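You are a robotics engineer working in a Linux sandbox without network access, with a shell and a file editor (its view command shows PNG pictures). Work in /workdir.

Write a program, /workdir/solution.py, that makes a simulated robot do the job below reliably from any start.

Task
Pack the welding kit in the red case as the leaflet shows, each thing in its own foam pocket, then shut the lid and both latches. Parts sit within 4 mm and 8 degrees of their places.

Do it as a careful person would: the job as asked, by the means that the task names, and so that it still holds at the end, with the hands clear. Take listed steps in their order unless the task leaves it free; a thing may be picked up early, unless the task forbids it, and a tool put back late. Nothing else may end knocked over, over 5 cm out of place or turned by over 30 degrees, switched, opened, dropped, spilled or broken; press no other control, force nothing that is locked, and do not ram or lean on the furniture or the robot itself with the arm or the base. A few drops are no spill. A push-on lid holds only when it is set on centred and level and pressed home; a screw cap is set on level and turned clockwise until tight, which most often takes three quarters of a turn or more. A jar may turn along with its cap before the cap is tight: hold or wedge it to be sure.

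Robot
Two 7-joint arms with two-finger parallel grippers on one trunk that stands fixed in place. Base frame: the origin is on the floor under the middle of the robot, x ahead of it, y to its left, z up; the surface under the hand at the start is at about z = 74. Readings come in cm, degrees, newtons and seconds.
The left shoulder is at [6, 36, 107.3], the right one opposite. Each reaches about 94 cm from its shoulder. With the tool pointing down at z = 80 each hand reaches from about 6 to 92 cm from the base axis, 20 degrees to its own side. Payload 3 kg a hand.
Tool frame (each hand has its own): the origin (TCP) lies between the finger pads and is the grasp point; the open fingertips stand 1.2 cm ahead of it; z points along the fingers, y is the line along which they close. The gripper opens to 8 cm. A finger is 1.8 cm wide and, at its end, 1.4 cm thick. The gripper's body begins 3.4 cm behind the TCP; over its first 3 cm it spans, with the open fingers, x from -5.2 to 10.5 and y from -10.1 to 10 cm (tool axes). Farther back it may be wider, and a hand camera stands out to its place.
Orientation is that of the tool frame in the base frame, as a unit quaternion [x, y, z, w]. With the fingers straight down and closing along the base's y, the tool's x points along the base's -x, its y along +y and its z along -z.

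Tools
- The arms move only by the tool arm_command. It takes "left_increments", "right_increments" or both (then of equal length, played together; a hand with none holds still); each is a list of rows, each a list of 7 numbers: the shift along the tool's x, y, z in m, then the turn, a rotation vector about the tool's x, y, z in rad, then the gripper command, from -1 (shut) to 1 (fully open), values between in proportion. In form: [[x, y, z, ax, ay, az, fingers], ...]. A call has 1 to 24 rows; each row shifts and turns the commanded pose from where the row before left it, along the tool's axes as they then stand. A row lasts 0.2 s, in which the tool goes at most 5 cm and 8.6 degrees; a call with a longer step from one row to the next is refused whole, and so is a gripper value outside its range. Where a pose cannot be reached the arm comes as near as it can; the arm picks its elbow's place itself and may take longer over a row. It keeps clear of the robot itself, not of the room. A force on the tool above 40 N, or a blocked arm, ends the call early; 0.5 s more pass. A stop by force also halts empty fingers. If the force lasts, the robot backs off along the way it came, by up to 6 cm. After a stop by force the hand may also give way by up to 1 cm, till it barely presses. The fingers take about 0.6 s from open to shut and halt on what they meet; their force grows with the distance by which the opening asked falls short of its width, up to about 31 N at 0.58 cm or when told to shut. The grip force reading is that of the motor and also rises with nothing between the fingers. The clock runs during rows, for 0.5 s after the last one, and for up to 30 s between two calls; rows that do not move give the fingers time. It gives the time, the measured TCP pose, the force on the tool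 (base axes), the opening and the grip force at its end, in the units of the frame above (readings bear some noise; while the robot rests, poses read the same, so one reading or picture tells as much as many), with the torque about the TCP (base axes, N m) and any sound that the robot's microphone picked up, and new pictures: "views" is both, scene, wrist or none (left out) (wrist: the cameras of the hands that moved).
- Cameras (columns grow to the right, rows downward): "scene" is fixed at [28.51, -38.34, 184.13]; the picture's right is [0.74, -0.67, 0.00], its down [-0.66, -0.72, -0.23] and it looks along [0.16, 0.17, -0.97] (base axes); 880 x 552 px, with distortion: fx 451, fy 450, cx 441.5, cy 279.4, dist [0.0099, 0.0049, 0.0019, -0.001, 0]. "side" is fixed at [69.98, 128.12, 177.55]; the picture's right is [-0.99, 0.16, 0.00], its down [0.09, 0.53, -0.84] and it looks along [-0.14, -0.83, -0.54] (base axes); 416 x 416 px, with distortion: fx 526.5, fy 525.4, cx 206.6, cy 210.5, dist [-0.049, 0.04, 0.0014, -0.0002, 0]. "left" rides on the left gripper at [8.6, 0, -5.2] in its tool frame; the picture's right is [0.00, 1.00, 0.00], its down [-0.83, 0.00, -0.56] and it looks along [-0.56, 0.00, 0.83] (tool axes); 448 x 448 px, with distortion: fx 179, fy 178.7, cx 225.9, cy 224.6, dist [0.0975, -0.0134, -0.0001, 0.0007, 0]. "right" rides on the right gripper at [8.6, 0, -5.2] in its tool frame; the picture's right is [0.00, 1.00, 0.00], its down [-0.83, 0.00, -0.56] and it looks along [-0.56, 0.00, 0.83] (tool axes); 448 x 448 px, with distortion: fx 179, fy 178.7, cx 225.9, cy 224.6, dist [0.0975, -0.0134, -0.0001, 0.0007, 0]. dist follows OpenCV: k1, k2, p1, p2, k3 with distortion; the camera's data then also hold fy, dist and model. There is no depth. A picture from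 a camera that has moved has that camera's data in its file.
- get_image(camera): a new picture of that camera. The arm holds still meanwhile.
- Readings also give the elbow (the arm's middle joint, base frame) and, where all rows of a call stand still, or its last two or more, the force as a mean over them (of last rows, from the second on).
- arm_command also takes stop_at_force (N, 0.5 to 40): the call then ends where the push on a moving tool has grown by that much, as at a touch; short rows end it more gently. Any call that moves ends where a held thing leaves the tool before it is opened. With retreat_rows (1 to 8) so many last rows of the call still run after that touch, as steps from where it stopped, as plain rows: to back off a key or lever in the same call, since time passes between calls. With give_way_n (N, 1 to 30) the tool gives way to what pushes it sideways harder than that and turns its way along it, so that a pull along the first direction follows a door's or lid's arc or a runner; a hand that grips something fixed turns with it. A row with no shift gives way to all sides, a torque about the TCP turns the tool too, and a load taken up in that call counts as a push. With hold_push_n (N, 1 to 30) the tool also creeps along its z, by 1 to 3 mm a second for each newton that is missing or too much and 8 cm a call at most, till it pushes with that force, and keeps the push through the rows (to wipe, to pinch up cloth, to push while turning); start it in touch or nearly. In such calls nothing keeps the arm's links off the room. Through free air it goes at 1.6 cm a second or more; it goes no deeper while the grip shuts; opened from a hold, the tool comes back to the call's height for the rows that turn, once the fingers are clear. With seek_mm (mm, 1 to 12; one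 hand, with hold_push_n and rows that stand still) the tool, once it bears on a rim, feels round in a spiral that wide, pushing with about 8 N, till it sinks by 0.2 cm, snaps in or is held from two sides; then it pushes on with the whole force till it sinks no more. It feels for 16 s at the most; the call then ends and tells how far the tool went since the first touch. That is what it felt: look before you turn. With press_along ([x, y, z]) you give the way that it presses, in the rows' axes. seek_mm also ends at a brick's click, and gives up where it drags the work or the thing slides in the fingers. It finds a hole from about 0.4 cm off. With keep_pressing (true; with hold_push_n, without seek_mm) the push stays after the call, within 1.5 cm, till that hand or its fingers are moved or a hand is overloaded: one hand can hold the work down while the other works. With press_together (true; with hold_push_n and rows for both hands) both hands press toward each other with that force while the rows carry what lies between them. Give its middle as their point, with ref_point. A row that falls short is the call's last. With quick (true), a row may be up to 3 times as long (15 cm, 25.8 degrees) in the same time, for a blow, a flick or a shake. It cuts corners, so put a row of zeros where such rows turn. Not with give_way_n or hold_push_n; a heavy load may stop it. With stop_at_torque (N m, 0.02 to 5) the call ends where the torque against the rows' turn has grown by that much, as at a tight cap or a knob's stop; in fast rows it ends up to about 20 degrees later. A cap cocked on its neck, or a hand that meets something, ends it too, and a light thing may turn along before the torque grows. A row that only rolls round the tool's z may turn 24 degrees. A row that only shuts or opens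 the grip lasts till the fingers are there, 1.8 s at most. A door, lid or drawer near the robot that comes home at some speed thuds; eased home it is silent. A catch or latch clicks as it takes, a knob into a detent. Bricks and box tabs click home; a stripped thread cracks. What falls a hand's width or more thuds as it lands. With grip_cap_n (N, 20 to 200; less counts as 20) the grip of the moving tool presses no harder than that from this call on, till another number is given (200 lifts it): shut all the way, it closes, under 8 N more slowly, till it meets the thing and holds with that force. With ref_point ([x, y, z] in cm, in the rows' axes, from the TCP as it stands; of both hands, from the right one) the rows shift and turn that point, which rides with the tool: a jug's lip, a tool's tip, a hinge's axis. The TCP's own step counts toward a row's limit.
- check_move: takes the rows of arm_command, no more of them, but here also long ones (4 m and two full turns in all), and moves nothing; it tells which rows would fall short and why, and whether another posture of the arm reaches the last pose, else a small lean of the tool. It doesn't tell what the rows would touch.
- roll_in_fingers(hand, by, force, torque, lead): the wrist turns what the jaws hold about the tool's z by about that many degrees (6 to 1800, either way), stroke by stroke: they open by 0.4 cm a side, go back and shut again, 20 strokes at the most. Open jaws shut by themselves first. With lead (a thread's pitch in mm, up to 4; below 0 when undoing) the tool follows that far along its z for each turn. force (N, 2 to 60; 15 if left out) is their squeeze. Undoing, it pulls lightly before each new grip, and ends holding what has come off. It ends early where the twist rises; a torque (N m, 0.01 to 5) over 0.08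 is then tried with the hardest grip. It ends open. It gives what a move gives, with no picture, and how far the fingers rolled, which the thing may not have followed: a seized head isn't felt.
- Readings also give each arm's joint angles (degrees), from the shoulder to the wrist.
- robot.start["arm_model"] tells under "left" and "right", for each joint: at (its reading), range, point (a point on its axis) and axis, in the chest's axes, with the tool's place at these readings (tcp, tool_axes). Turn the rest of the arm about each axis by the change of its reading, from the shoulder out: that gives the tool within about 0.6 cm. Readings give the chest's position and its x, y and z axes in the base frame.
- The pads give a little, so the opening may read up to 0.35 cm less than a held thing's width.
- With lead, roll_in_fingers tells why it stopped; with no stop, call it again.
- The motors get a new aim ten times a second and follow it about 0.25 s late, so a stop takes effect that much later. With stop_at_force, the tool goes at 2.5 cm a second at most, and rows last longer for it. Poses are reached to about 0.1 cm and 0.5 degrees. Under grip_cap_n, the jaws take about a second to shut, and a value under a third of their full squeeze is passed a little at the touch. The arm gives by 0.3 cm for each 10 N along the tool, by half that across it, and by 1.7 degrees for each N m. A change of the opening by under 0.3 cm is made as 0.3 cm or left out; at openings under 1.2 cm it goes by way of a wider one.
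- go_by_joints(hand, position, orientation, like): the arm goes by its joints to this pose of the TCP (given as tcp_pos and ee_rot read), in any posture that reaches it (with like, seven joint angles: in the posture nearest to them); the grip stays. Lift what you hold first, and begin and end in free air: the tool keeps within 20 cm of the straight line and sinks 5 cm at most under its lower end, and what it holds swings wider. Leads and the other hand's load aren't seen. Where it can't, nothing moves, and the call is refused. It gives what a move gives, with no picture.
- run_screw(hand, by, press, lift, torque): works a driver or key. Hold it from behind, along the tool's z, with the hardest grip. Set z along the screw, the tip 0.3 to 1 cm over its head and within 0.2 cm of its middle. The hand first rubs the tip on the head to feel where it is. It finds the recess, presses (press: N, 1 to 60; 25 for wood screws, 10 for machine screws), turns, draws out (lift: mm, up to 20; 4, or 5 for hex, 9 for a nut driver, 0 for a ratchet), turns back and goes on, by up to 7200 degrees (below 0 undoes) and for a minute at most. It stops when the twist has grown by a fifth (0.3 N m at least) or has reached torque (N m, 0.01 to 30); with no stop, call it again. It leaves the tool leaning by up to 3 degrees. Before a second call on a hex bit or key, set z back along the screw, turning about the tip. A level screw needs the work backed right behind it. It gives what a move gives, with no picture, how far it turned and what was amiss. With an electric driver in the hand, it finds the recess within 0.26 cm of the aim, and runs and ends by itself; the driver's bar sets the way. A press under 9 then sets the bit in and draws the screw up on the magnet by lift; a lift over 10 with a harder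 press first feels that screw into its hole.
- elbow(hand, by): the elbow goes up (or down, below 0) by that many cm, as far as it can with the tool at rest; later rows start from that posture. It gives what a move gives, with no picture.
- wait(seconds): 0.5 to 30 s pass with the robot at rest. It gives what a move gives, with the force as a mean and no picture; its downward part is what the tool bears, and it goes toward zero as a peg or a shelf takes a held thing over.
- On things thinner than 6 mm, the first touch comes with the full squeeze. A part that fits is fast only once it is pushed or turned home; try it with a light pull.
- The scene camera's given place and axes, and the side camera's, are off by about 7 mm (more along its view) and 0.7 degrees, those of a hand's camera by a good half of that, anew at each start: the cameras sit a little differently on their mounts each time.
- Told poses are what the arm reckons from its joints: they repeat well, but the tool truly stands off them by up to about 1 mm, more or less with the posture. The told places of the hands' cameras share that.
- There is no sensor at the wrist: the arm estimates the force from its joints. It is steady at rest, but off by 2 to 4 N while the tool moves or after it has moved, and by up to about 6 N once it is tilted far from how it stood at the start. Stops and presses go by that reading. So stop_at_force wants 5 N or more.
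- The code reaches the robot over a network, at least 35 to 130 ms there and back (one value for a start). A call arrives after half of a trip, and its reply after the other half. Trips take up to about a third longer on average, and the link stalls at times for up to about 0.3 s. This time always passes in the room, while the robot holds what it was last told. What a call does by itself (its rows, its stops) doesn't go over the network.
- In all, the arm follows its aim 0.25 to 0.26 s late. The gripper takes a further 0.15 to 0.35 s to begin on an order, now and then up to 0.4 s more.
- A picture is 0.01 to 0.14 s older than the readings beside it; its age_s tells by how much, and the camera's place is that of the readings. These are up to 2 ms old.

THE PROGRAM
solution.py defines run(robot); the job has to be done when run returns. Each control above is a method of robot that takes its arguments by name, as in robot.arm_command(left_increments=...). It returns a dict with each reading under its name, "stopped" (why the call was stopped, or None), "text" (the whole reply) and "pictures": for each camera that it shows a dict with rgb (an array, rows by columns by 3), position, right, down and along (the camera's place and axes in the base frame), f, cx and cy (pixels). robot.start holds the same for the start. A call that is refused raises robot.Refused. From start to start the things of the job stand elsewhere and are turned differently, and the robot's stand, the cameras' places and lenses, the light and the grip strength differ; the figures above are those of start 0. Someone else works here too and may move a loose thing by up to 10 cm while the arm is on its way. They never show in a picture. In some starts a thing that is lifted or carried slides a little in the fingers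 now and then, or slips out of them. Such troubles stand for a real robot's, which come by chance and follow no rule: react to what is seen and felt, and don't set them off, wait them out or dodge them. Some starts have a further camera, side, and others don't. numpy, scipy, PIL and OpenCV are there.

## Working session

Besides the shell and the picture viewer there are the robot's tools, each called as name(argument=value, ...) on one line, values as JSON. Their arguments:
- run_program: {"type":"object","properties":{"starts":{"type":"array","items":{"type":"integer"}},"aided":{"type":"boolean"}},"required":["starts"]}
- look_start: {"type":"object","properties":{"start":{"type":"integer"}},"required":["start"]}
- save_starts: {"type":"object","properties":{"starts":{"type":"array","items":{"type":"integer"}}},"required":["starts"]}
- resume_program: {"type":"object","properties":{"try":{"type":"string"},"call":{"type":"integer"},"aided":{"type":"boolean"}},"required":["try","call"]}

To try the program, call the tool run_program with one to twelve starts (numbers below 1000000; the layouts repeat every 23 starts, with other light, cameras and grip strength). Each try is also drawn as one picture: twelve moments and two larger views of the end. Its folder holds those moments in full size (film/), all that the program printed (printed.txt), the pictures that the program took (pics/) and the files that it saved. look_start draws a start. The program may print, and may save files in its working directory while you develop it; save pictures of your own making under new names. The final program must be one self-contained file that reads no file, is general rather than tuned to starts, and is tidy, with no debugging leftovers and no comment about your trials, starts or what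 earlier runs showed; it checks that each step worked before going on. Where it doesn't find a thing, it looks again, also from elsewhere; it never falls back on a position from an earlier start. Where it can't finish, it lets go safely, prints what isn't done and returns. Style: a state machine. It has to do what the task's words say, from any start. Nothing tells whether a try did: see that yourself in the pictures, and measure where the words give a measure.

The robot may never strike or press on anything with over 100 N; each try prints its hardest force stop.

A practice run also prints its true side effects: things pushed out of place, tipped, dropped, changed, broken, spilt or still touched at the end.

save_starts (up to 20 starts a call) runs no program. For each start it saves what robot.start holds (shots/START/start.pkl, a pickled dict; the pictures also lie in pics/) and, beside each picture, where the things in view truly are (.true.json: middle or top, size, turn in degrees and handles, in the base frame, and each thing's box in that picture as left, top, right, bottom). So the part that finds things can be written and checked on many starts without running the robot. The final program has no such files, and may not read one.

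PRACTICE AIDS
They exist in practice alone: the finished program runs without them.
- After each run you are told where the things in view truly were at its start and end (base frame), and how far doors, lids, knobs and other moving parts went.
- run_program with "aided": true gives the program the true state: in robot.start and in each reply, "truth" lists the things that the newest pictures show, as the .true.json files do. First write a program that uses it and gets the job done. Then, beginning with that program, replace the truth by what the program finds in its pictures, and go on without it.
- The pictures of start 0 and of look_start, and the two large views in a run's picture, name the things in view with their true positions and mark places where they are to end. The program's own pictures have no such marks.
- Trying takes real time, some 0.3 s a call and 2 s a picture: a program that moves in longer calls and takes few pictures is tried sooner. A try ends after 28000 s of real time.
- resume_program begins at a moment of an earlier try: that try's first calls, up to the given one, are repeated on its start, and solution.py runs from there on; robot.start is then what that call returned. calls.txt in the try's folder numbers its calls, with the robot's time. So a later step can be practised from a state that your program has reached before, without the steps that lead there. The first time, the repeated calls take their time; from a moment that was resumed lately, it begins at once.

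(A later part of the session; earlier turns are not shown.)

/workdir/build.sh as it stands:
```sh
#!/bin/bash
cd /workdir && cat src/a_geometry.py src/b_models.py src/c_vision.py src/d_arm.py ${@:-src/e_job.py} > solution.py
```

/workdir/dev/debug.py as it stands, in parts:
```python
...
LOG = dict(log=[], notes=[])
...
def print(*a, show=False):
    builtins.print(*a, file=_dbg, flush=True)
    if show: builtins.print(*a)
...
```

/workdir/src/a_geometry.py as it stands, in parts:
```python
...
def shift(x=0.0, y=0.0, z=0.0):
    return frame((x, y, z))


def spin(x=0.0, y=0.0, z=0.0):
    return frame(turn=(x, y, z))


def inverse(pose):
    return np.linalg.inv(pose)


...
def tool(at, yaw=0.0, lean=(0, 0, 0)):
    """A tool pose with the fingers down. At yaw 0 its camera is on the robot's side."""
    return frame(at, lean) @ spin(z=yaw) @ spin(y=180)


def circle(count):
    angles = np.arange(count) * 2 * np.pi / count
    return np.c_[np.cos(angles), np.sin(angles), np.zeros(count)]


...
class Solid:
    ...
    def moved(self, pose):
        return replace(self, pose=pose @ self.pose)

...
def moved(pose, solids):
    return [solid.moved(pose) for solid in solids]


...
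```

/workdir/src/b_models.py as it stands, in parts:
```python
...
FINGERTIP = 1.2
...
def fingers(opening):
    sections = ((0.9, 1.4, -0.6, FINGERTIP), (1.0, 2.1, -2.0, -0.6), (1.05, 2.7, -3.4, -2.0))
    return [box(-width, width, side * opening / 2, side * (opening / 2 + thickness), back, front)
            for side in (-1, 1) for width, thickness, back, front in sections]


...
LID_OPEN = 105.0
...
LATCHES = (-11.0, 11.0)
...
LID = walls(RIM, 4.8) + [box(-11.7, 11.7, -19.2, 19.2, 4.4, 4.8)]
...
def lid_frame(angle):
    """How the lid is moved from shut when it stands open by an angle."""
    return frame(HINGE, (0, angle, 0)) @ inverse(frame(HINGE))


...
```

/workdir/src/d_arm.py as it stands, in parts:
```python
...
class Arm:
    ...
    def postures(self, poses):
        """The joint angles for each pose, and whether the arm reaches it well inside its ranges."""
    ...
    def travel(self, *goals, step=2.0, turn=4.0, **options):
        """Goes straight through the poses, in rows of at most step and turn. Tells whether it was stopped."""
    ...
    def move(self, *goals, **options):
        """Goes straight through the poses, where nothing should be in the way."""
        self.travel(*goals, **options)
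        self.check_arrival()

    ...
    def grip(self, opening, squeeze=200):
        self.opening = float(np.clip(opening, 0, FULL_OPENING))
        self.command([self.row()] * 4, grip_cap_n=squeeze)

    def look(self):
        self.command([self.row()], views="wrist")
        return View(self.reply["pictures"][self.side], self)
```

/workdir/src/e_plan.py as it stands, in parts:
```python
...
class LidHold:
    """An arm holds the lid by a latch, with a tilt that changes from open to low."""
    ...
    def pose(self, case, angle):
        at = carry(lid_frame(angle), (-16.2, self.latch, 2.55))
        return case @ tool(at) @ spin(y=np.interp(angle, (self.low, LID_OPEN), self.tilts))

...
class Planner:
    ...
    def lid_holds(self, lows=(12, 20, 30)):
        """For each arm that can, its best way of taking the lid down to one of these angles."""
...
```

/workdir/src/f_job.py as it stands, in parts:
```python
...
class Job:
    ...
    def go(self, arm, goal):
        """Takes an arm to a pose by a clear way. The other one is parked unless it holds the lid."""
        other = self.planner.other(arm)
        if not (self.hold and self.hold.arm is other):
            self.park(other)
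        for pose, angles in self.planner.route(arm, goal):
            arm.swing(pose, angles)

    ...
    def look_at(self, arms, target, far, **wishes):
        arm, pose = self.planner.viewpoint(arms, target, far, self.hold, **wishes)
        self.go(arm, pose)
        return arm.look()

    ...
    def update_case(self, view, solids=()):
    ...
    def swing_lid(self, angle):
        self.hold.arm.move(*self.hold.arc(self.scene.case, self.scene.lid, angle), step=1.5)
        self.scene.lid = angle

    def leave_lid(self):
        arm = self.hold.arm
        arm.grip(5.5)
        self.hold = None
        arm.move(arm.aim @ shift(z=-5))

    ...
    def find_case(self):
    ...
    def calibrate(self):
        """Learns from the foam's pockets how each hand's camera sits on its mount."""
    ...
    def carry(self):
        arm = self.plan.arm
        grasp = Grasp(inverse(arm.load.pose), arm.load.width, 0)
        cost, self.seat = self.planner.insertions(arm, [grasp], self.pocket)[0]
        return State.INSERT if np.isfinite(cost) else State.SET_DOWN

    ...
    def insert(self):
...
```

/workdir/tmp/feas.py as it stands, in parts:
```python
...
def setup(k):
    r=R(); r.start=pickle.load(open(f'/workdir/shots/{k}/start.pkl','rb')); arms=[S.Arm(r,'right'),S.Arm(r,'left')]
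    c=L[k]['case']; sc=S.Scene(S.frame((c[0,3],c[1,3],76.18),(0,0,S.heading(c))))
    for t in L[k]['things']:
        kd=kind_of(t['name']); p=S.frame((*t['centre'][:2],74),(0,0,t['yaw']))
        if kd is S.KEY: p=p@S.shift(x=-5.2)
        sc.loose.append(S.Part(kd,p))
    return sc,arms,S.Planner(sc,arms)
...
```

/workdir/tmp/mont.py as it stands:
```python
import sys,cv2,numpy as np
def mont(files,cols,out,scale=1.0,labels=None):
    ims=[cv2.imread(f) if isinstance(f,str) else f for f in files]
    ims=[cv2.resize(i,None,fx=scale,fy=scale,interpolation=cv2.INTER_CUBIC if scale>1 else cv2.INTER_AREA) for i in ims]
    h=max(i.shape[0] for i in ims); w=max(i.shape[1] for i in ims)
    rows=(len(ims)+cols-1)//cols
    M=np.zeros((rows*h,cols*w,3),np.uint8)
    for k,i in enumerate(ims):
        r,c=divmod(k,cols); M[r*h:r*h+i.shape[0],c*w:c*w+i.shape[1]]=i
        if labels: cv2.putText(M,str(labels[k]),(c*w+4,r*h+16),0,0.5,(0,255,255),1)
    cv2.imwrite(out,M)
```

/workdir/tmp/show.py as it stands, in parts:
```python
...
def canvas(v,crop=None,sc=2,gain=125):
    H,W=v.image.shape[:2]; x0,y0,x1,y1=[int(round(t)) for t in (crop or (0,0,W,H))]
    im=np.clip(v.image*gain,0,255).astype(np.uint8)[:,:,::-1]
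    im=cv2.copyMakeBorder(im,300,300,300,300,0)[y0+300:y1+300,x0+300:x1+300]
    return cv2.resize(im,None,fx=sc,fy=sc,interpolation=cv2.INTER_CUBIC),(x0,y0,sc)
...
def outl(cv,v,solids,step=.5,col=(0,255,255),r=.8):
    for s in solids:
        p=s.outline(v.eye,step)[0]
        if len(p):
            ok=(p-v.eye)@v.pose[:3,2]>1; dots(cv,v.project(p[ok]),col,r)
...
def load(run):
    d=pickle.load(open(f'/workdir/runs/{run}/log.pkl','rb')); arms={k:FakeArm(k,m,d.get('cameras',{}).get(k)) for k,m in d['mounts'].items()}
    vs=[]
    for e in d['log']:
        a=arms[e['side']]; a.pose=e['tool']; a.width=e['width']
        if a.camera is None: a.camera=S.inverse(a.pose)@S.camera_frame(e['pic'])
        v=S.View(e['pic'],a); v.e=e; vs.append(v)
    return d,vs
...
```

```bash
cd /workdir; ls runs/016_start12/pics | tail -12; ls runs/016_start8/film; python3 -c "
import sys; sys.path.insert(0,'tmp')
from mont import mont
import glob
a=sorted(glob.glob('runs/016_start12/pics/*_right.png'))[-4:]; b=sorted(glob.glob('runs/016_start8/pics/*_right.png'))[-4:]
mont(a+b,4,'tmp/m.png',0.9,[x[-14:] for x in a+b])
mont([sorted(glob.glob('runs/016_start12/film/*'))[-1],sorted(glob.glob('runs/016_start8/film/*'))[-1]],1,'tmp/m2.png',1.0)
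"
```

```text
128_left.json
128_left.png
135_left.json
135_left.png
141_left.json
141_left.png
147_left.json
147_left.png
155_right.json
155_right.png
161_right.json
161_right.png
00_0s.png
01_19s.png
02_37s.png
03_54s.png
04_70s.png
05_87s.png
06_111s.png
07_137s.png
08_163s.png
09_194s.png
10_229s.png
11_262s.png
```

View /workdir/tmp/m.png

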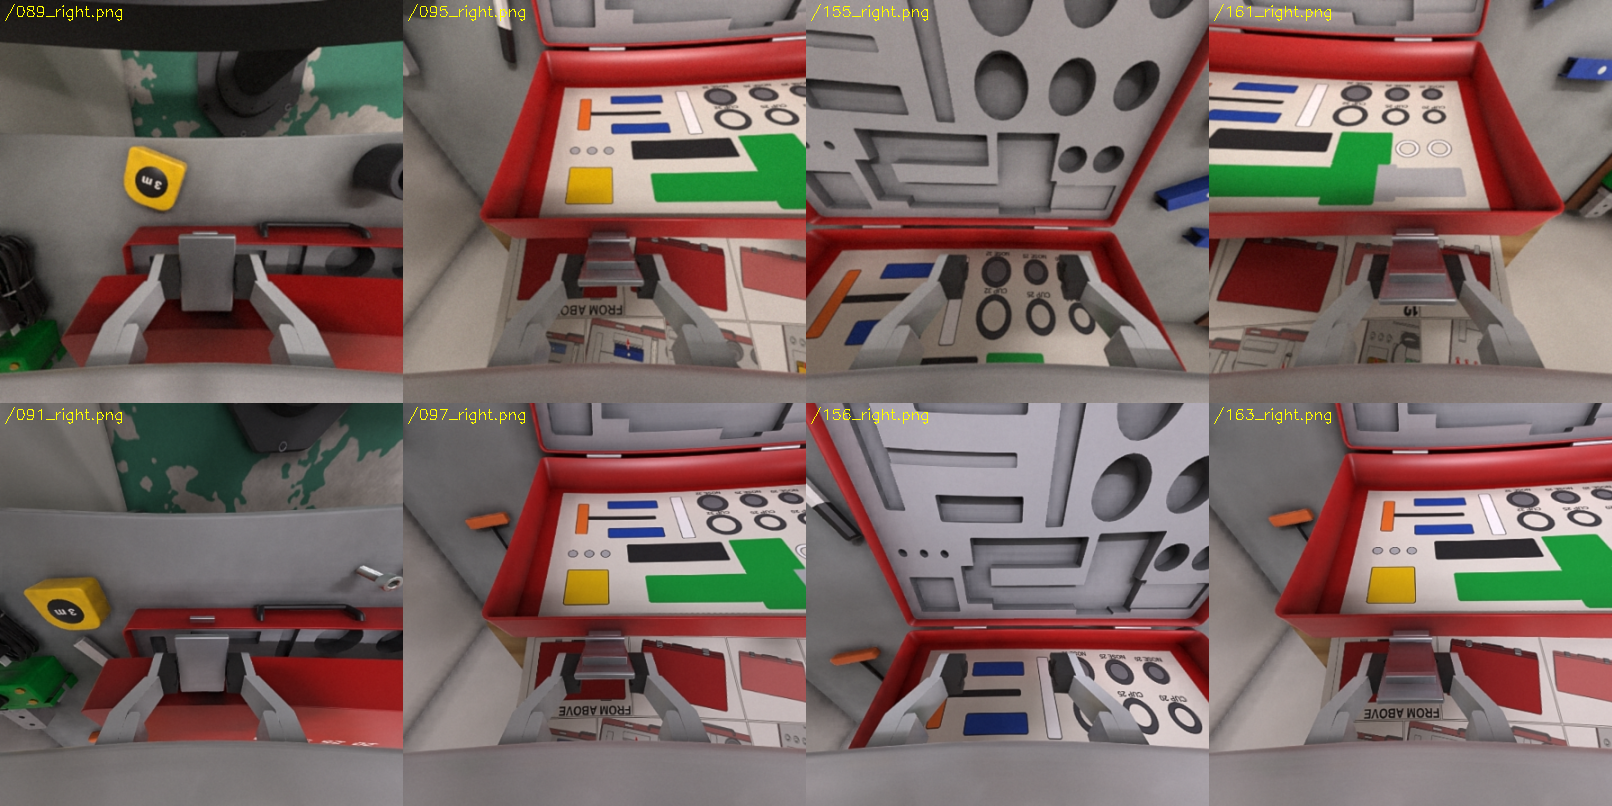

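View /workdir/tmp/m2.png

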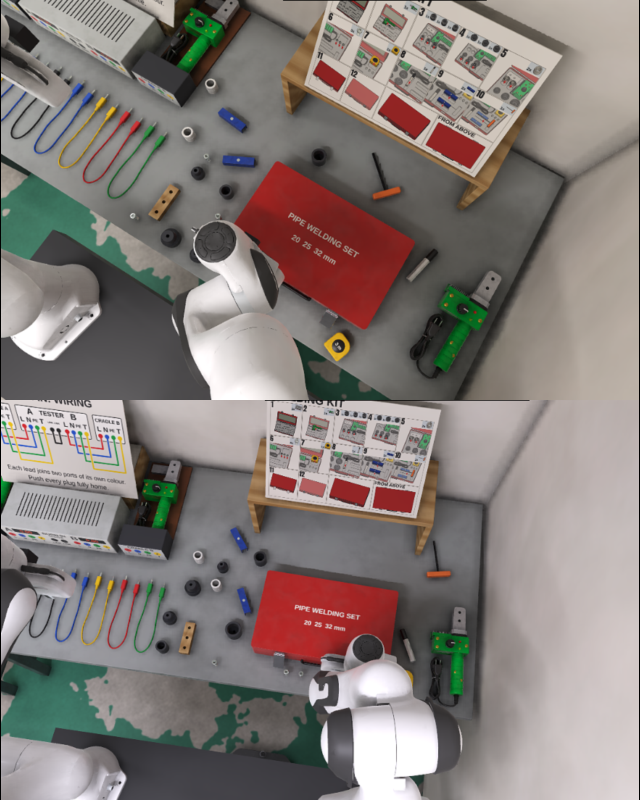

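```bash
cd /workdir; cat > tmp/t20.py <<'E'
import sys; sys.path.insert(0,'/workdir/tmp')
from show import *
import os; os.chdir('/workdir/tmp')
ims=[]
for run in ('016_start12','016_start8'):
    d,vs=load(run)
    cases={n:p for n,w,p,k,c in d['notes'] if w=='case'}
    for n,ang,cn in ((14,105,13),(15,12,13),(16,104,13),(19,12,17)):
        v=vs[n]; cv=canvas(v,(150,190,300,370),2.6)
        outl(cv,v,S.moved(cases[cn]@S.lid_frame(ang),S.FLAPS+S.LID[:1]),.3,(0,255,255),.7)
        outl(cv,v,S.moved(v.tool,S.fingers(2.99)[::3]),.2,(255,255,0),.6)
        ims.append(cv[0])
mont(ims,4,'m.png')
E
python3 tmp/t20.py
```

```text
(no output)
```

View /workdir/tmp/m.png

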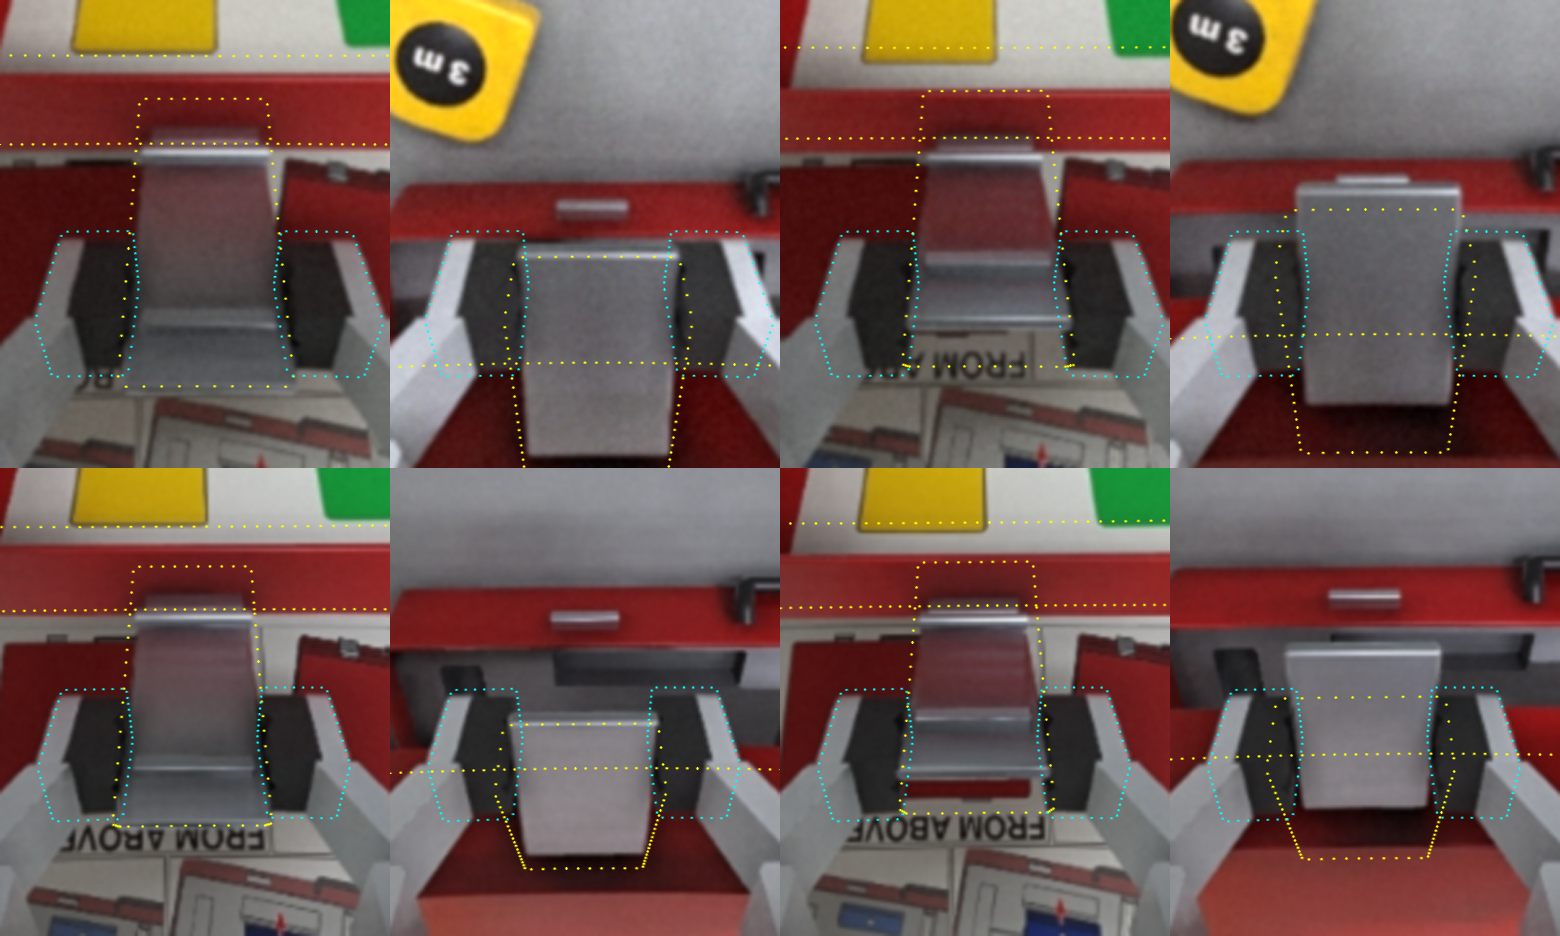

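```bash
cd /workdir; cat > dev/k3.py <<'E'

def script(s):
    s.find_case(); s.calibrate(); R, L = s.arms; sc = s.scene
    DEPTH = [-16.5]
    LidHold.pose = lambda h, case, angle: case @ tool(carry(lid_frame(angle), (DEPTH[0], h.latch, 2.4))) @ spin(y=np.interp(angle, (h.low, LID_OPEN), h.tilts))
    def cycle(hold, squeeze, depth, back=True):
        DEPTH[0] = depth; arm = hold.arm; print('CYCLE', arm.side, hold.latch, hold.tilts, hold.low, squeeze, depth)
        s.update_case(s.look_at([arm], carry(sc.case, (-3, hold.latch / 2, 0)), 18))
        pinch = hold.pose(sc.case, LID_OPEN); arm.grip(5.5); s.go(arm, pinch @ shift(z=-4)); arm.move(pinch, stop_at_force=10)
        arm.grip(0, squeeze); s.hold = hold; arm.look(); f0 = arm.force.copy()
        for a in (6,):
            s.swing_lid(a); print('  ', a, 'F', arm.force - f0, 'w', arm.width, 'T', arm.reply[arm.side + '_ft_torque'])
        arm.look(); print('   pic', len(LOG['log']) - 1)
        for a in (4, 2, 1, 0, -1):
            st = arm.travel(hold.pose(sc.case, a), step=.2); print('  ', a, 'F', arm.force - f0, st, arm.width)
            if arm.force[2] - f0[2] > 8: break
        arm.look()
        s.leave_lid(); sc.lid = 0
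    hold = s.planner.lid_holds((0,))[0]; cycle(hold, 20, -16.5, False); arm = hold.arm; arm.look()
    for latch, arm in zip(LATCHES, (R, L)):
        other = s.planner.other(arm); hinge = np.array((-12.9, latch, 3.1))
        def at(angle, extra=0, tilt=-15):
            p = hinge + carry(spin(y=-angle), (-3.5, 0, 0.15 - extra))
            return sc.case @ tool(p) @ spin(y=tilt) @ shift(0.9, 0, -FINGERTIP)
        print('LATCH', arm.side, arm.postures([at(a) for a in (0, 45, 90)]))
        if not arm.postures([at(a) for a in (0, 45, 90)])[1].all(): arm = other
        arm.grip(0); s.go(arm, shift(z=5) @ at(0)); arm.look(); arm.move(at(-10)); f0 = arm.force.copy()
        for a, e in ((0, 0), (15, 0), (30, 0), (45, 0), (60, 0), (70, 0), (80, 0), (90, 0), (90, .3), (90, .6), (90, .9)):
            st = arm.travel(at(a, e), step=.2); print('  ', a, e, 'F', arm.force - f0, st, 'tip', carry(inverse(sc.case) @ arm.pose, (-.9, 0, 1.2)))
            if a in (30, 60, 80) or e == .6: arm.look()
            if np.linalg.norm(arm.force - f0) > 25: break
        arm.move(shift(x=-2) @ arm.aim); arm.move(shift(z=8) @ arm.aim); arm.grip(8); arm.look(); print('   pic', len(LOG['log']) - 1)
    for y in (-11, 11):
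        for yaw in (0, 90, 180):
            try: s.look_at([R, L], carry(sc.case, (-13, y, 2)), 14, facing=tool((0, 0, 0), yaw), oblique=40); print('   pic', len(LOG['log']) - 1)
            except Setback as e: print(e)
E
./build.sh src/e_plan.py src/f_job.py dev/debug.py dev/k3.py
```

```text
(no output)
```

run_program(starts=[12], aided=true)

```text
start 12: the program ran to its end; ended at 216 s after 135 calls; force stops 0; side effects: none; picture: runs/017_start12/film.png
truly, at the start (base frame, cm): finished welder with tied flex middle [47.9, -45.1, 76.9], turned 177.0 degrees; small cup die middle [46.1, 17.6, 75.5], turned -43.0 degrees; small nose die middle [46.6, 26.8, 75.7], turned -76.0 degrees; medium cup die middle [65.9, 2.7, 75.6], turned -102.0 degrees; medium nose die middle [29.5, 14.8, 75.8], turned -57.0 degrees; large cup die middle [28.2, -3.0, 75.7], turned -119.0 degrees; large nose die middle [29.5, 22.9, 75.9], turned -77.0 degrees; die bolt middle [39.8, 15.6, 75.6], turned -143.0 degrees; die bolt middle [51.1, 26.7, 75.6], turned -108.0 degrees; die bolt middle [29.2, 33.2, 75.6], turned 171.0 degrees; white trial coupler middle [68.3, 37.3, 75.7], turned -166.0 degrees; white trial coupler middle [54.0, 34.5, 75.7], turned 6.0 degrees; blue stand foot middle [54.6, 19.6, 75.1], turned 117.0 degrees; blue stand foot middle [63.2, 27.4, 75.1], turned -97.0 degrees; yellow tape measure middle [28.9, -25.0, 75.3], turned -111.0 degrees; pipe marker middle [55.5, -32.8, 74.7], turned -103.0 degrees
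truly, at the end (base frame, cm): finished welder with tied flex middle [47.9, -45.1, 76.9], turned 177.0 degrees; small cup die middle [46.1, 17.6, 75.5], turned -43.0 degrees; small nose die middle [46.6, 26.8, 75.7], turned -76.0 degrees; medium cup die middle [65.9, 2.7, 75.6], turned -102.0 degrees; medium nose die middle [29.5, 14.8, 75.8], turned -57.0 degrees; large cup die middle [27.8, -3.8, 75.7], turned -128.0 degrees; large nose die middle [29.5, 22.9, 75.9], turned -77.0 degrees; die bolt middle [39.8, 15.6, 75.6], turned -143.0 degrees; die bolt middle [51.1, 26.7, 75.6], turned -108.0 degrees; die bolt middle [29.2, 33.2, 75.6], turned 171.0 degrees; white trial coupler middle [68.3, 37.3, 75.7], turned -166.0 degrees; white trial coupler middle [54.0, 34.5, 75.7], turned 6.0 degrees; blue stand foot middle [54.6, 19.6, 75.1], turned 117.0 degrees; blue stand foot middle [63.2, 27.4, 75.1], turned -97.0 degrees; yellow tape measure middle [28.9, -25.0, 75.3], turned -111.0 degrees; pipe marker middle [55.5, -32.8, 74.7], turned -103.0 degrees
```

```bash
cd /workdir; tail -n +14 runs/017_start12/debug.txt | cut -c1-220; python3 -c "
import sys; sys.path.insert(0,'tmp')
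from mont import mont
import glob
a=sorted(glob.glob('runs/017_start12/pics/*t.png'))[2+14:]
mont(a,6,'tmp/m.png',0.62,[x[-14:] for x in a])
"
```

```text
CYCLE right 11.0 (0, -10) 0 20 -16.5
   #13 case 0.99 n765 d[ 0.12 -0.01 -0.03] r[ 0.  -0.1 -0.2] z76.15
   6 F [ 6.2 -2.8 -2.6] w 2.99 T [0.05, 0.03, 0.17]
   pic 15
   4 F [ 3.3 -3.  -1.2] False 2.99
   2 F [ 2.1 -4.1  3.9] False 2.99
   1 F [ 4.7 -3.   3.7] False 2.99
   0 F [ 9.1 -5.7  5. ] False 2.99
   -1 F [ 9.6 -5.4  6.1] False 2.99
LATCH right (array([[ 57.  ,   8.94,  -2.57, 178.42,  37.02, -20.02,  18.46],
       [ 51.5 ,  17.54,  -2.61, 176.09,  25.11, -25.75,  25.49],
       [ 46.8 ,  21.19,  -2.73, 172.33,  22.2 , -26.08,  23.51]]), array([False, False, False]))
   0 0 F [ 0.4 -2.1 -2.1] False tip [-16.34 -10.96   3.26]
   15 0 F [-1.  -1.5 -1.4] False tip [-16.27 -10.93   2.36]
   30 0 F [-0.8 -0.6 -0.5] False tip [-15.95 -10.96   1.5 ]
   45 0 F [-1.6 -1.4 -1. ] False tip [-15.41 -10.94   0.74]
   60 0 F [ 0.1 -1.9 -0.1] False tip [-14.76 -10.97   0.15]
   70 0 F [-1.8 -1.7 -1.4] False tip [-14.2  -11.01  -0.1 ]
      call72 arm_command ['heard: click'] None
   80 0 F [-1.  -0.7 -1.3] False tip [-13.62 -10.93  -0.33]
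   90 0 F [-1.9 -1.5 -0.7] False tip [-13.   -10.95  -0.41]
   90 0.3 F [-6.5 -1.8 -1.9] False tip [-12.95 -11.02  -0.39]
   90 0.6 F [-10.9  -0.9  -2.1] False tip [-12.9  -11.07  -0.43]
   90 0.9 F [-10.3  -0.8  -1.5] False tip [-12.61 -11.14  -0.38]
   pic 23
LATCH left (array([[ 54.61,  13.51,  -3.64, 151.41, -63.46,  12.12, 112.93],
       [ 53.79,  19.25,  -4.64, 147.63, -72.03,  10.39, 120.2 ],
       [ 51.82,  22.7 ,  -5.46, 144.33, -73.55,   9.22, 119.28]]), array([False, False, False]))
   0 0 F [-0.6  0.   0.8] False tip [-16.42  11.06   3.25]
   15 0 F [-2.2 -0.1  0. ] False tip [-16.33  11.02   2.31]
   30 0 F [-1.1 -0.6  1.9] False tip [-16.02  11.05   1.54]
   45 0 F [-0.7 -0.1  2.7] False tip [-15.56  10.98   0.73]
   60 0 F [-1.4 -0.5  1.4] False tip [-14.77  10.99   0.21]
   70 0 F [-2.5 -1.2  1.3] False tip [-14.25  10.99  -0.12]
   80 0 F [-2.8 -0.8  0.8] False tip [-13.64  11.05  -0.26]
      call102 arm_command ['heard: click'] None
   90 0 F [-1.4  0.2  1.1] False tip [-13.    11.01  -0.35]
   90 0.3 F [-2.2  0.3  1.3] False tip [-12.8   10.98  -0.38]
   90 0.6 F [-8.3 -0.1  1.7] False tip [-12.8   11.01  -0.4 ]
   90 0.9 F [-10.5   0.3   0.4] False tip [-12.53  11.07  -0.44]
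   pic 29
   pic 30
   pic 31
   pic 32
   pic 33
   pic 34
   pic 35
mounts [(array([-0.15, -0.07,  0.14]), array([-0.26, -0.  ,  0.04])), (array([-0.56,  0.18, -1.  ]), array([-0.33,  0.21, -0.17]))]
```

View /workdir/tmp/m.png

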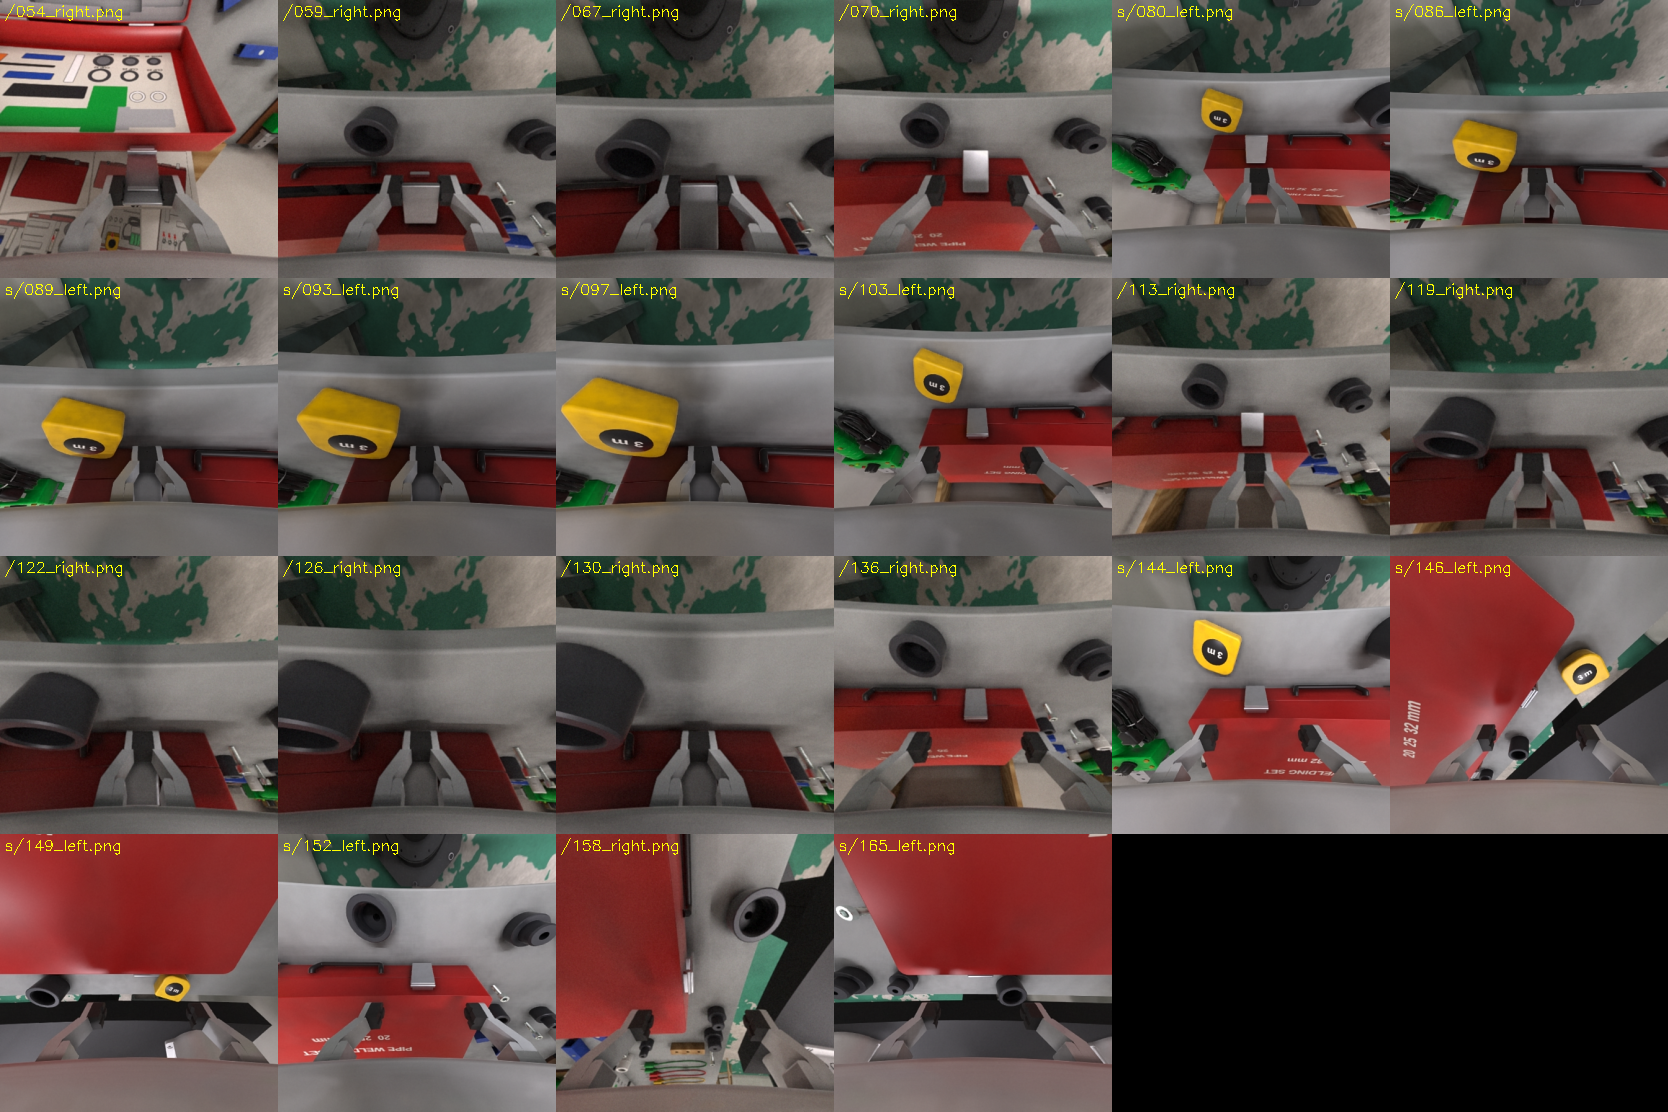

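```bash
cd /workdir
cat tmp/feas.py tmp/allfeas.sh tmp/why.py; python3 -c "
import pickle,numpy as np
L=pickle.load(open('tmp/layouts.pkl','rb')); print(type(L), len(L)); l=L[0]; print(l.keys() if hasattr(l,'keys') else [type(x) for x in l])"
```

```text
import sys; sys.path.insert(0,'/workdir/tmp')
from show import *
import time
np.set_printoptions(suppress=True,precision=1)
L=pickle.load(open('/workdir/tmp/layouts.pkl','rb'))
class R: pass
def kind_of(n):
    for k in S.KIT:
        if k.name in n: return k
def setup(k):
    r=R(); r.start=pickle.load(open(f'/workdir/shots/{k}/start.pkl','rb')); arms=[S.Arm(r,'right'),S.Arm(r,'left')]
    c=L[k]['case']; sc=S.Scene(S.frame((c[0,3],c[1,3],76.18),(0,0,S.heading(c))))
    for t in L[k]['things']:
        kd=kind_of(t['name']); p=S.frame((*t['centre'][:2],74),(0,0,t['yaw']))
        if kd is S.KEY: p=p@S.shift(x=-5.2)
        sc.loose.append(S.Part(kd,p))
    return sc,arms,S.Planner(sc,arms)
def yaw(p): return np.degrees(np.arctan2(-p[0,1]-p[1,0],p[1,1]-p[0,0]))*-1
if __name__=='__main__':
  for k in map(int,sys.argv[1:]):
    sc,arms,pl=setup(k); t0=time.time()
    out=[f"L{k} holds "+' '.join(f"{h.arm.side[0]}{h.latch:.0f}{h.tilts}{h.low}" for h in pl.lid_holds())+' shut '+' '.join(f"{h.arm.side[0]}{h.latch:.0f}{h.tilts}" for h in pl.lid_holds((0,)))]
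    for pocket in S.POCKETS:
        ps=[p for p in sc.loose if p.kind is pocket.kind]
        if not ps: continue
        p=ps[0]; t=time.time(); pk=pl.pick(p,pocket); uv=S.carry(S.inverse(sc.case),p.pose[:3,3])
        nm=''.join(w[:3] for w in p.kind.name.split()[:2])
        if pk is None: out.append(f"!!{nm}({uv[0]:.0f},{uv[1]:.0f},{S.heading(p.pose):.0f})")
        else:
            c,rel=pl.insertions(pk.arm,[pk.grasp],pocket)[0]; sl=S.slant(pk.grasp.pose)
            if pk.hold or sl>1 or not np.isfinite(c) or pk.grasp.skew: out.append(f"{nm}({uv[0]:.0f},{uv[1]:.0f}):{pk.arm.side[0]}"+(' lid' if pk.hold else '')+(f' t{sl:.0f}' if sl>1 else '')+(f' s{pk.grasp.skew}' if pk.grasp.skew else '')+(' RELAY' if not np.isfinite(c) else f' h{rel[2,3]:.1f}')+f' {time.time()-t:.0f}s')
        sc.loose.remove(p); sc.packed[pocket]=pocket.pose
    print(' | '.join(out),round(time.time()-t0),flush=True)
cd /workdir; (OMP_NUM_THREADS=1 timeout 570 python3 tmp/feas.py 0 1 2 3 4 5 6 7 8 9 10 11 > tmp/f1.txt 2>&1 & OMP_NUM_THREADS=1 timeout 570 python3 tmp/feas.py 12 13 14 15 16 17 18 19 20 21 22 > tmp/f2.txt 2>&1; wait); cat tmp/f1.txt tmp/f2.txt | sed 's/ h0\.[0-9]//g; s/ [0-3]s / /g'
from feas import *
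def why(arm,pose,solids,opening):
    an,ok=arm.postures([pose])
    if not ok[0]:
        bad=[f"j{i+1}={a:.0f}" for i,a in enumerate(an[0]) if not arm.limits[i,0]<=a<=arm.limits[i,1]]; return -9,'reach '+' '.join(bad)
    m,r=arm.links(an); res=[]
    for s in solids:
        d=s.distance(m[0])-r-arm.ELBOW_PLAY; res.append((d.min(),f'link{d.argmin()}',s))
        for nm,(p,pad) in zip(('fing','palm','cam','wrist'),[(S.cloud(S.fingers(opening),.5),0)]+arm.BODY): res.append((s.distance(S.carry(pose,p)).min()-pad,nm,s))
    d,nm,s=min(res,key=lambda x:x[0]); return d,f"{nm} vs {S.carry(S.inverse(SC[0].case),s.pose[:3,3]).round()}"
SC=[None]
def go(k,name,at,n=4,tilts=range(-40,41,10)):
    sc,arms,pl=setup(k); SC[0]=sc
    p=min([p for p in sc.loose if name in p.kind.name],key=lambda p:np.linalg.norm(S.carry(S.inverse(sc.case),p.pose[:3,3])[:2]-at))
    sc.loose=[q for q in sc.loose if S.KIT.index(q.kind)>=S.KIT.index(p.kind)]
    print('L',k,name,S.carry(S.inverse(sc.case),p.pose[:3,3]),round(S.heading(p.pose)))
    for hold in [None]+pl.lid_holds():
        for arm in ([pl.other(hold.arm)] if hold else arms):
            so=pl.obstacles(arm,hold,p); G=S.grasps(p.kind,tilts); P=np.array([g.on(p.pose) for g in G]); op=G[0].width+.6
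            r=arm.room(P,so,op); o=np.argsort(-r)[:n]
            print('  ',arm.side,'lid' if hold else '   ',' | '.join(f"y{yaw(P[i]):.0f} t{S.slant(P[i]):.0f} {why(arm,P[i],so,op)[0]:.1f} {why(arm,P[i],so,op)[1]}" for i in o))
if __name__=='__main__':
    go(7,'small nose',(1,42),2,(0,))
    for a in [(0,'foot',(16,16)),(22,'foot',(18,11)),(1,'medium cup',(24,11)),(6,'marker',(-5,-22)),(14,'marker',(-4,-21)),(3,'coupler',(24,27)),(19,'bolt',(25,25)),(13,'small cup',(29,18))]: go(*a,n=2)
<class 'dict'> 23
dict_keys(['case', 'things'])
```

```bash
cd /workdir; ./build.sh src/e_plan.py src/f_job.py; cat > tmp/t21.py <<'E'
from feas import *
import matplotlib; matplotlib.use('Agg'); import matplotlib.pyplot as plt
fig,ax=plt.subplots(4,6,figsize=(21,11.5))
for k in range(23):
    sc,arms,pl=setup(k); a=ax.flat[k]; inv=S.inverse(sc.case)
    for p in sc.loose:
        P=S.carry(inv@p.pose,p.kind.shell); col={'welder':'g','tape measure':'y','stand foot':'b','key':'orange','marker':'m','bolt':'r','coupler':'c'}.get(p.kind.name,'k' if 'cup' in p.kind.name else 'gray')
        a.plot(-P[:,1],P[:,0],'.',ms=1,c=col)
    a.plot([-19.2,19.2,19.2,-19.2,-19.2],[-11.7,-11.7,11.7,11.7,-11.7],'r'); a.plot([-25.5,-25.5,25.5,25.5],[47,26.2,26.2,47],'brown'); a.plot([45.7,45.7,-55],[47,-21.6,-21.6],'k')
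    a.set_xlim(-55,50); a.set_ylim(-24,48); a.set_aspect(1); a.set_title(f"L{k} case {sc.case[0,3]:.0f},{sc.case[1,3]:.0f} n{len(sc.loose)}",fontsize=9); a.set_xticks([]); a.set_yticks([])
plt.tight_layout(pad=.2); plt.savefig('/workdir/tmp/m.png',dpi=90)
E
cd tmp; python3 t21.py
```

```text
Traceback (most recent call last):
  File "/workdir/tmp/t21.py", line 2, in <module>
    import matplotlib; matplotlib.use('Agg'); import matplotlib.pyplot as plt
    ^^^^^^^^^^^^^^^^^
ModuleNotFoundError: No module named 'matplotlib'
```

View /workdir/tmp/m.png

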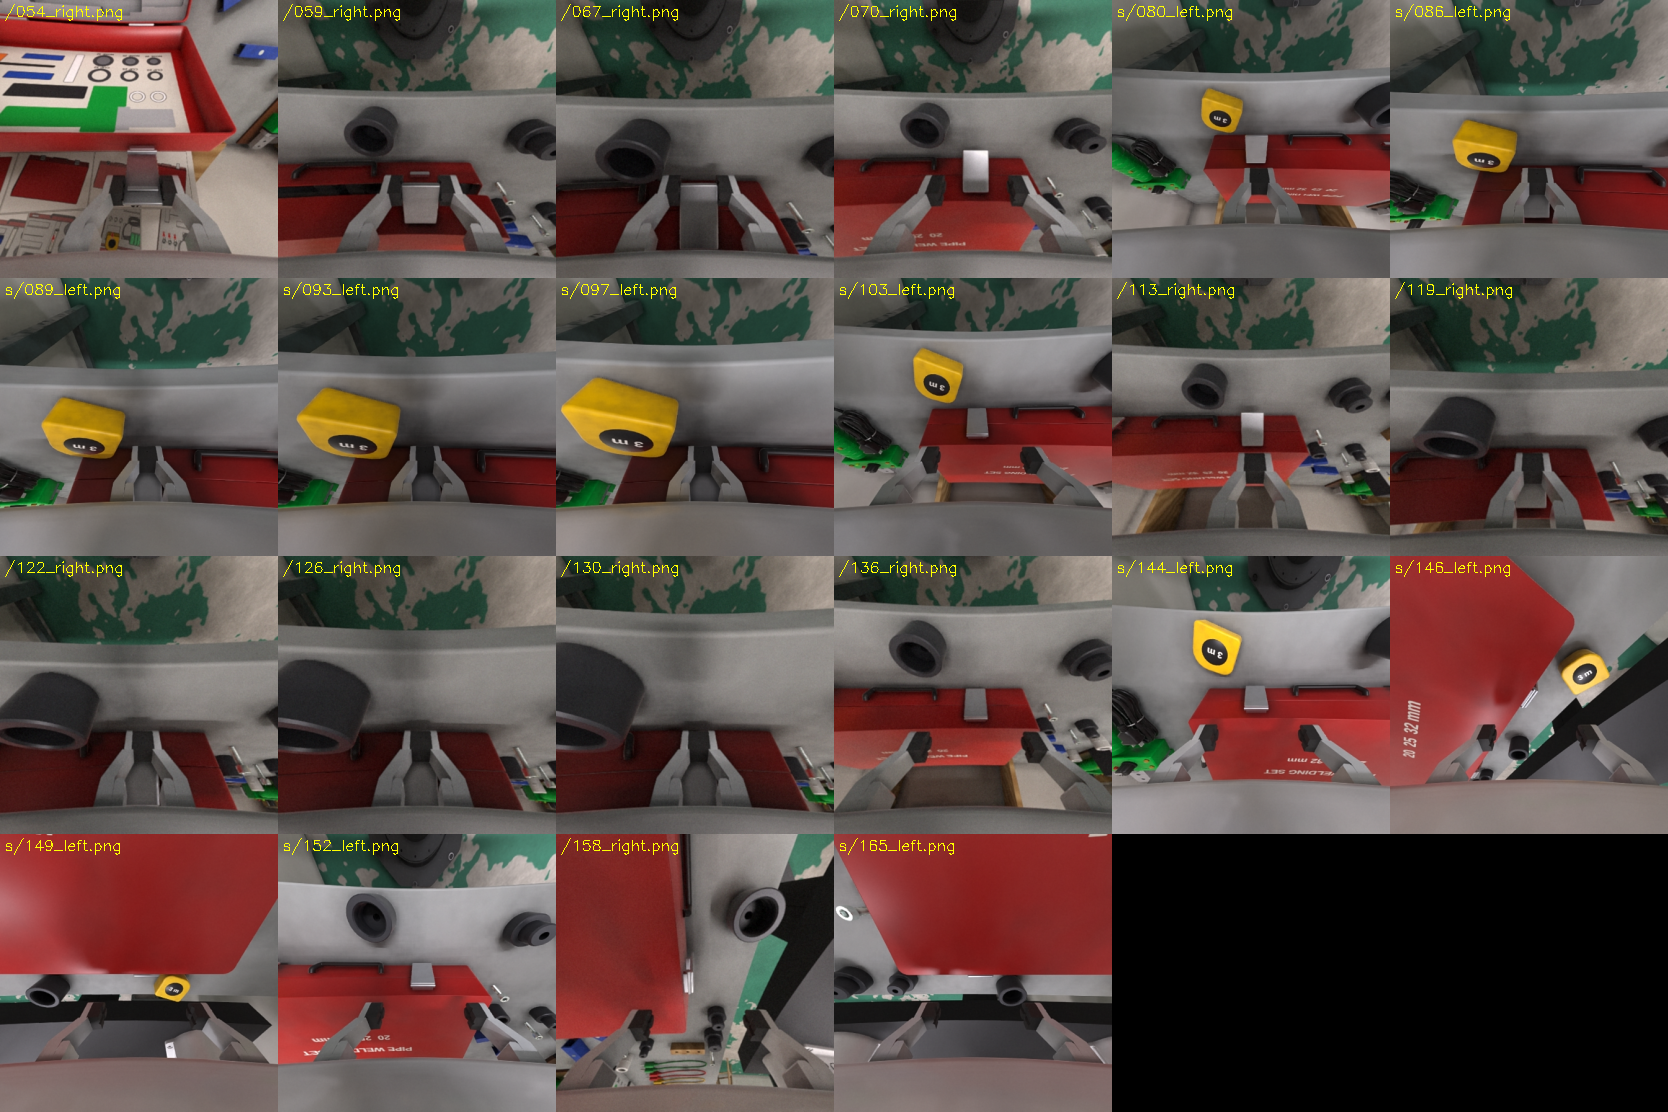

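```bash
cd /workdir/tmp; cat > t21.py <<'E'
from feas import *
ims=[]
for k in range(23):
    sc,arms,pl=setup(k); inv=S.inverse(sc.case); im=np.full((220,315,3),255,np.uint8)
    px=lambda P:np.c_[(55-np.asarray(P)[:,1])*3,(48-np.asarray(P)[:,0])*3].astype(np.int32)
    for p in sc.loose:
        P=S.carry(inv@p.pose,p.kind.shell); col={'welder':(0,160,0),'tape measure':(0,200,230),'stand foot':(255,0,0),'key':(0,120,255),'marker':(255,0,255),'bolt':(0,0,255),'coupler':(200,200,0)}.get(p.kind.name,(0,0,0) if 'cup' in p.kind.name else (140,140,140))
        for q in px(P): cv2.circle(im,tuple(map(int,q)),1,col,-1)
    for P,c in (([(-11.7,-19.2),(-11.7,19.2),(11.7,19.2),(11.7,-19.2),(-11.7,-19.2)],(0,0,200)),([(47,25.5),(26.2,25.5),(26.2,-25.5),(47,-25.5)],(30,80,140)),([(47,-45.7),(-21.6,-45.7),(-21.6,55)],(0,0,0))): cv2.polylines(im,[px(P)],False,c)
    cv2.putText(im,f"L{k} {sc.case[0,3]:.0f},{sc.case[1,3]:.0f} n{len(sc.loose)}",(110,150),0,.45,(0,0,0)); ims.append(im)
mont(ims,6,'m.png')
E
python3 t21.py
```

```text
(no output)
```

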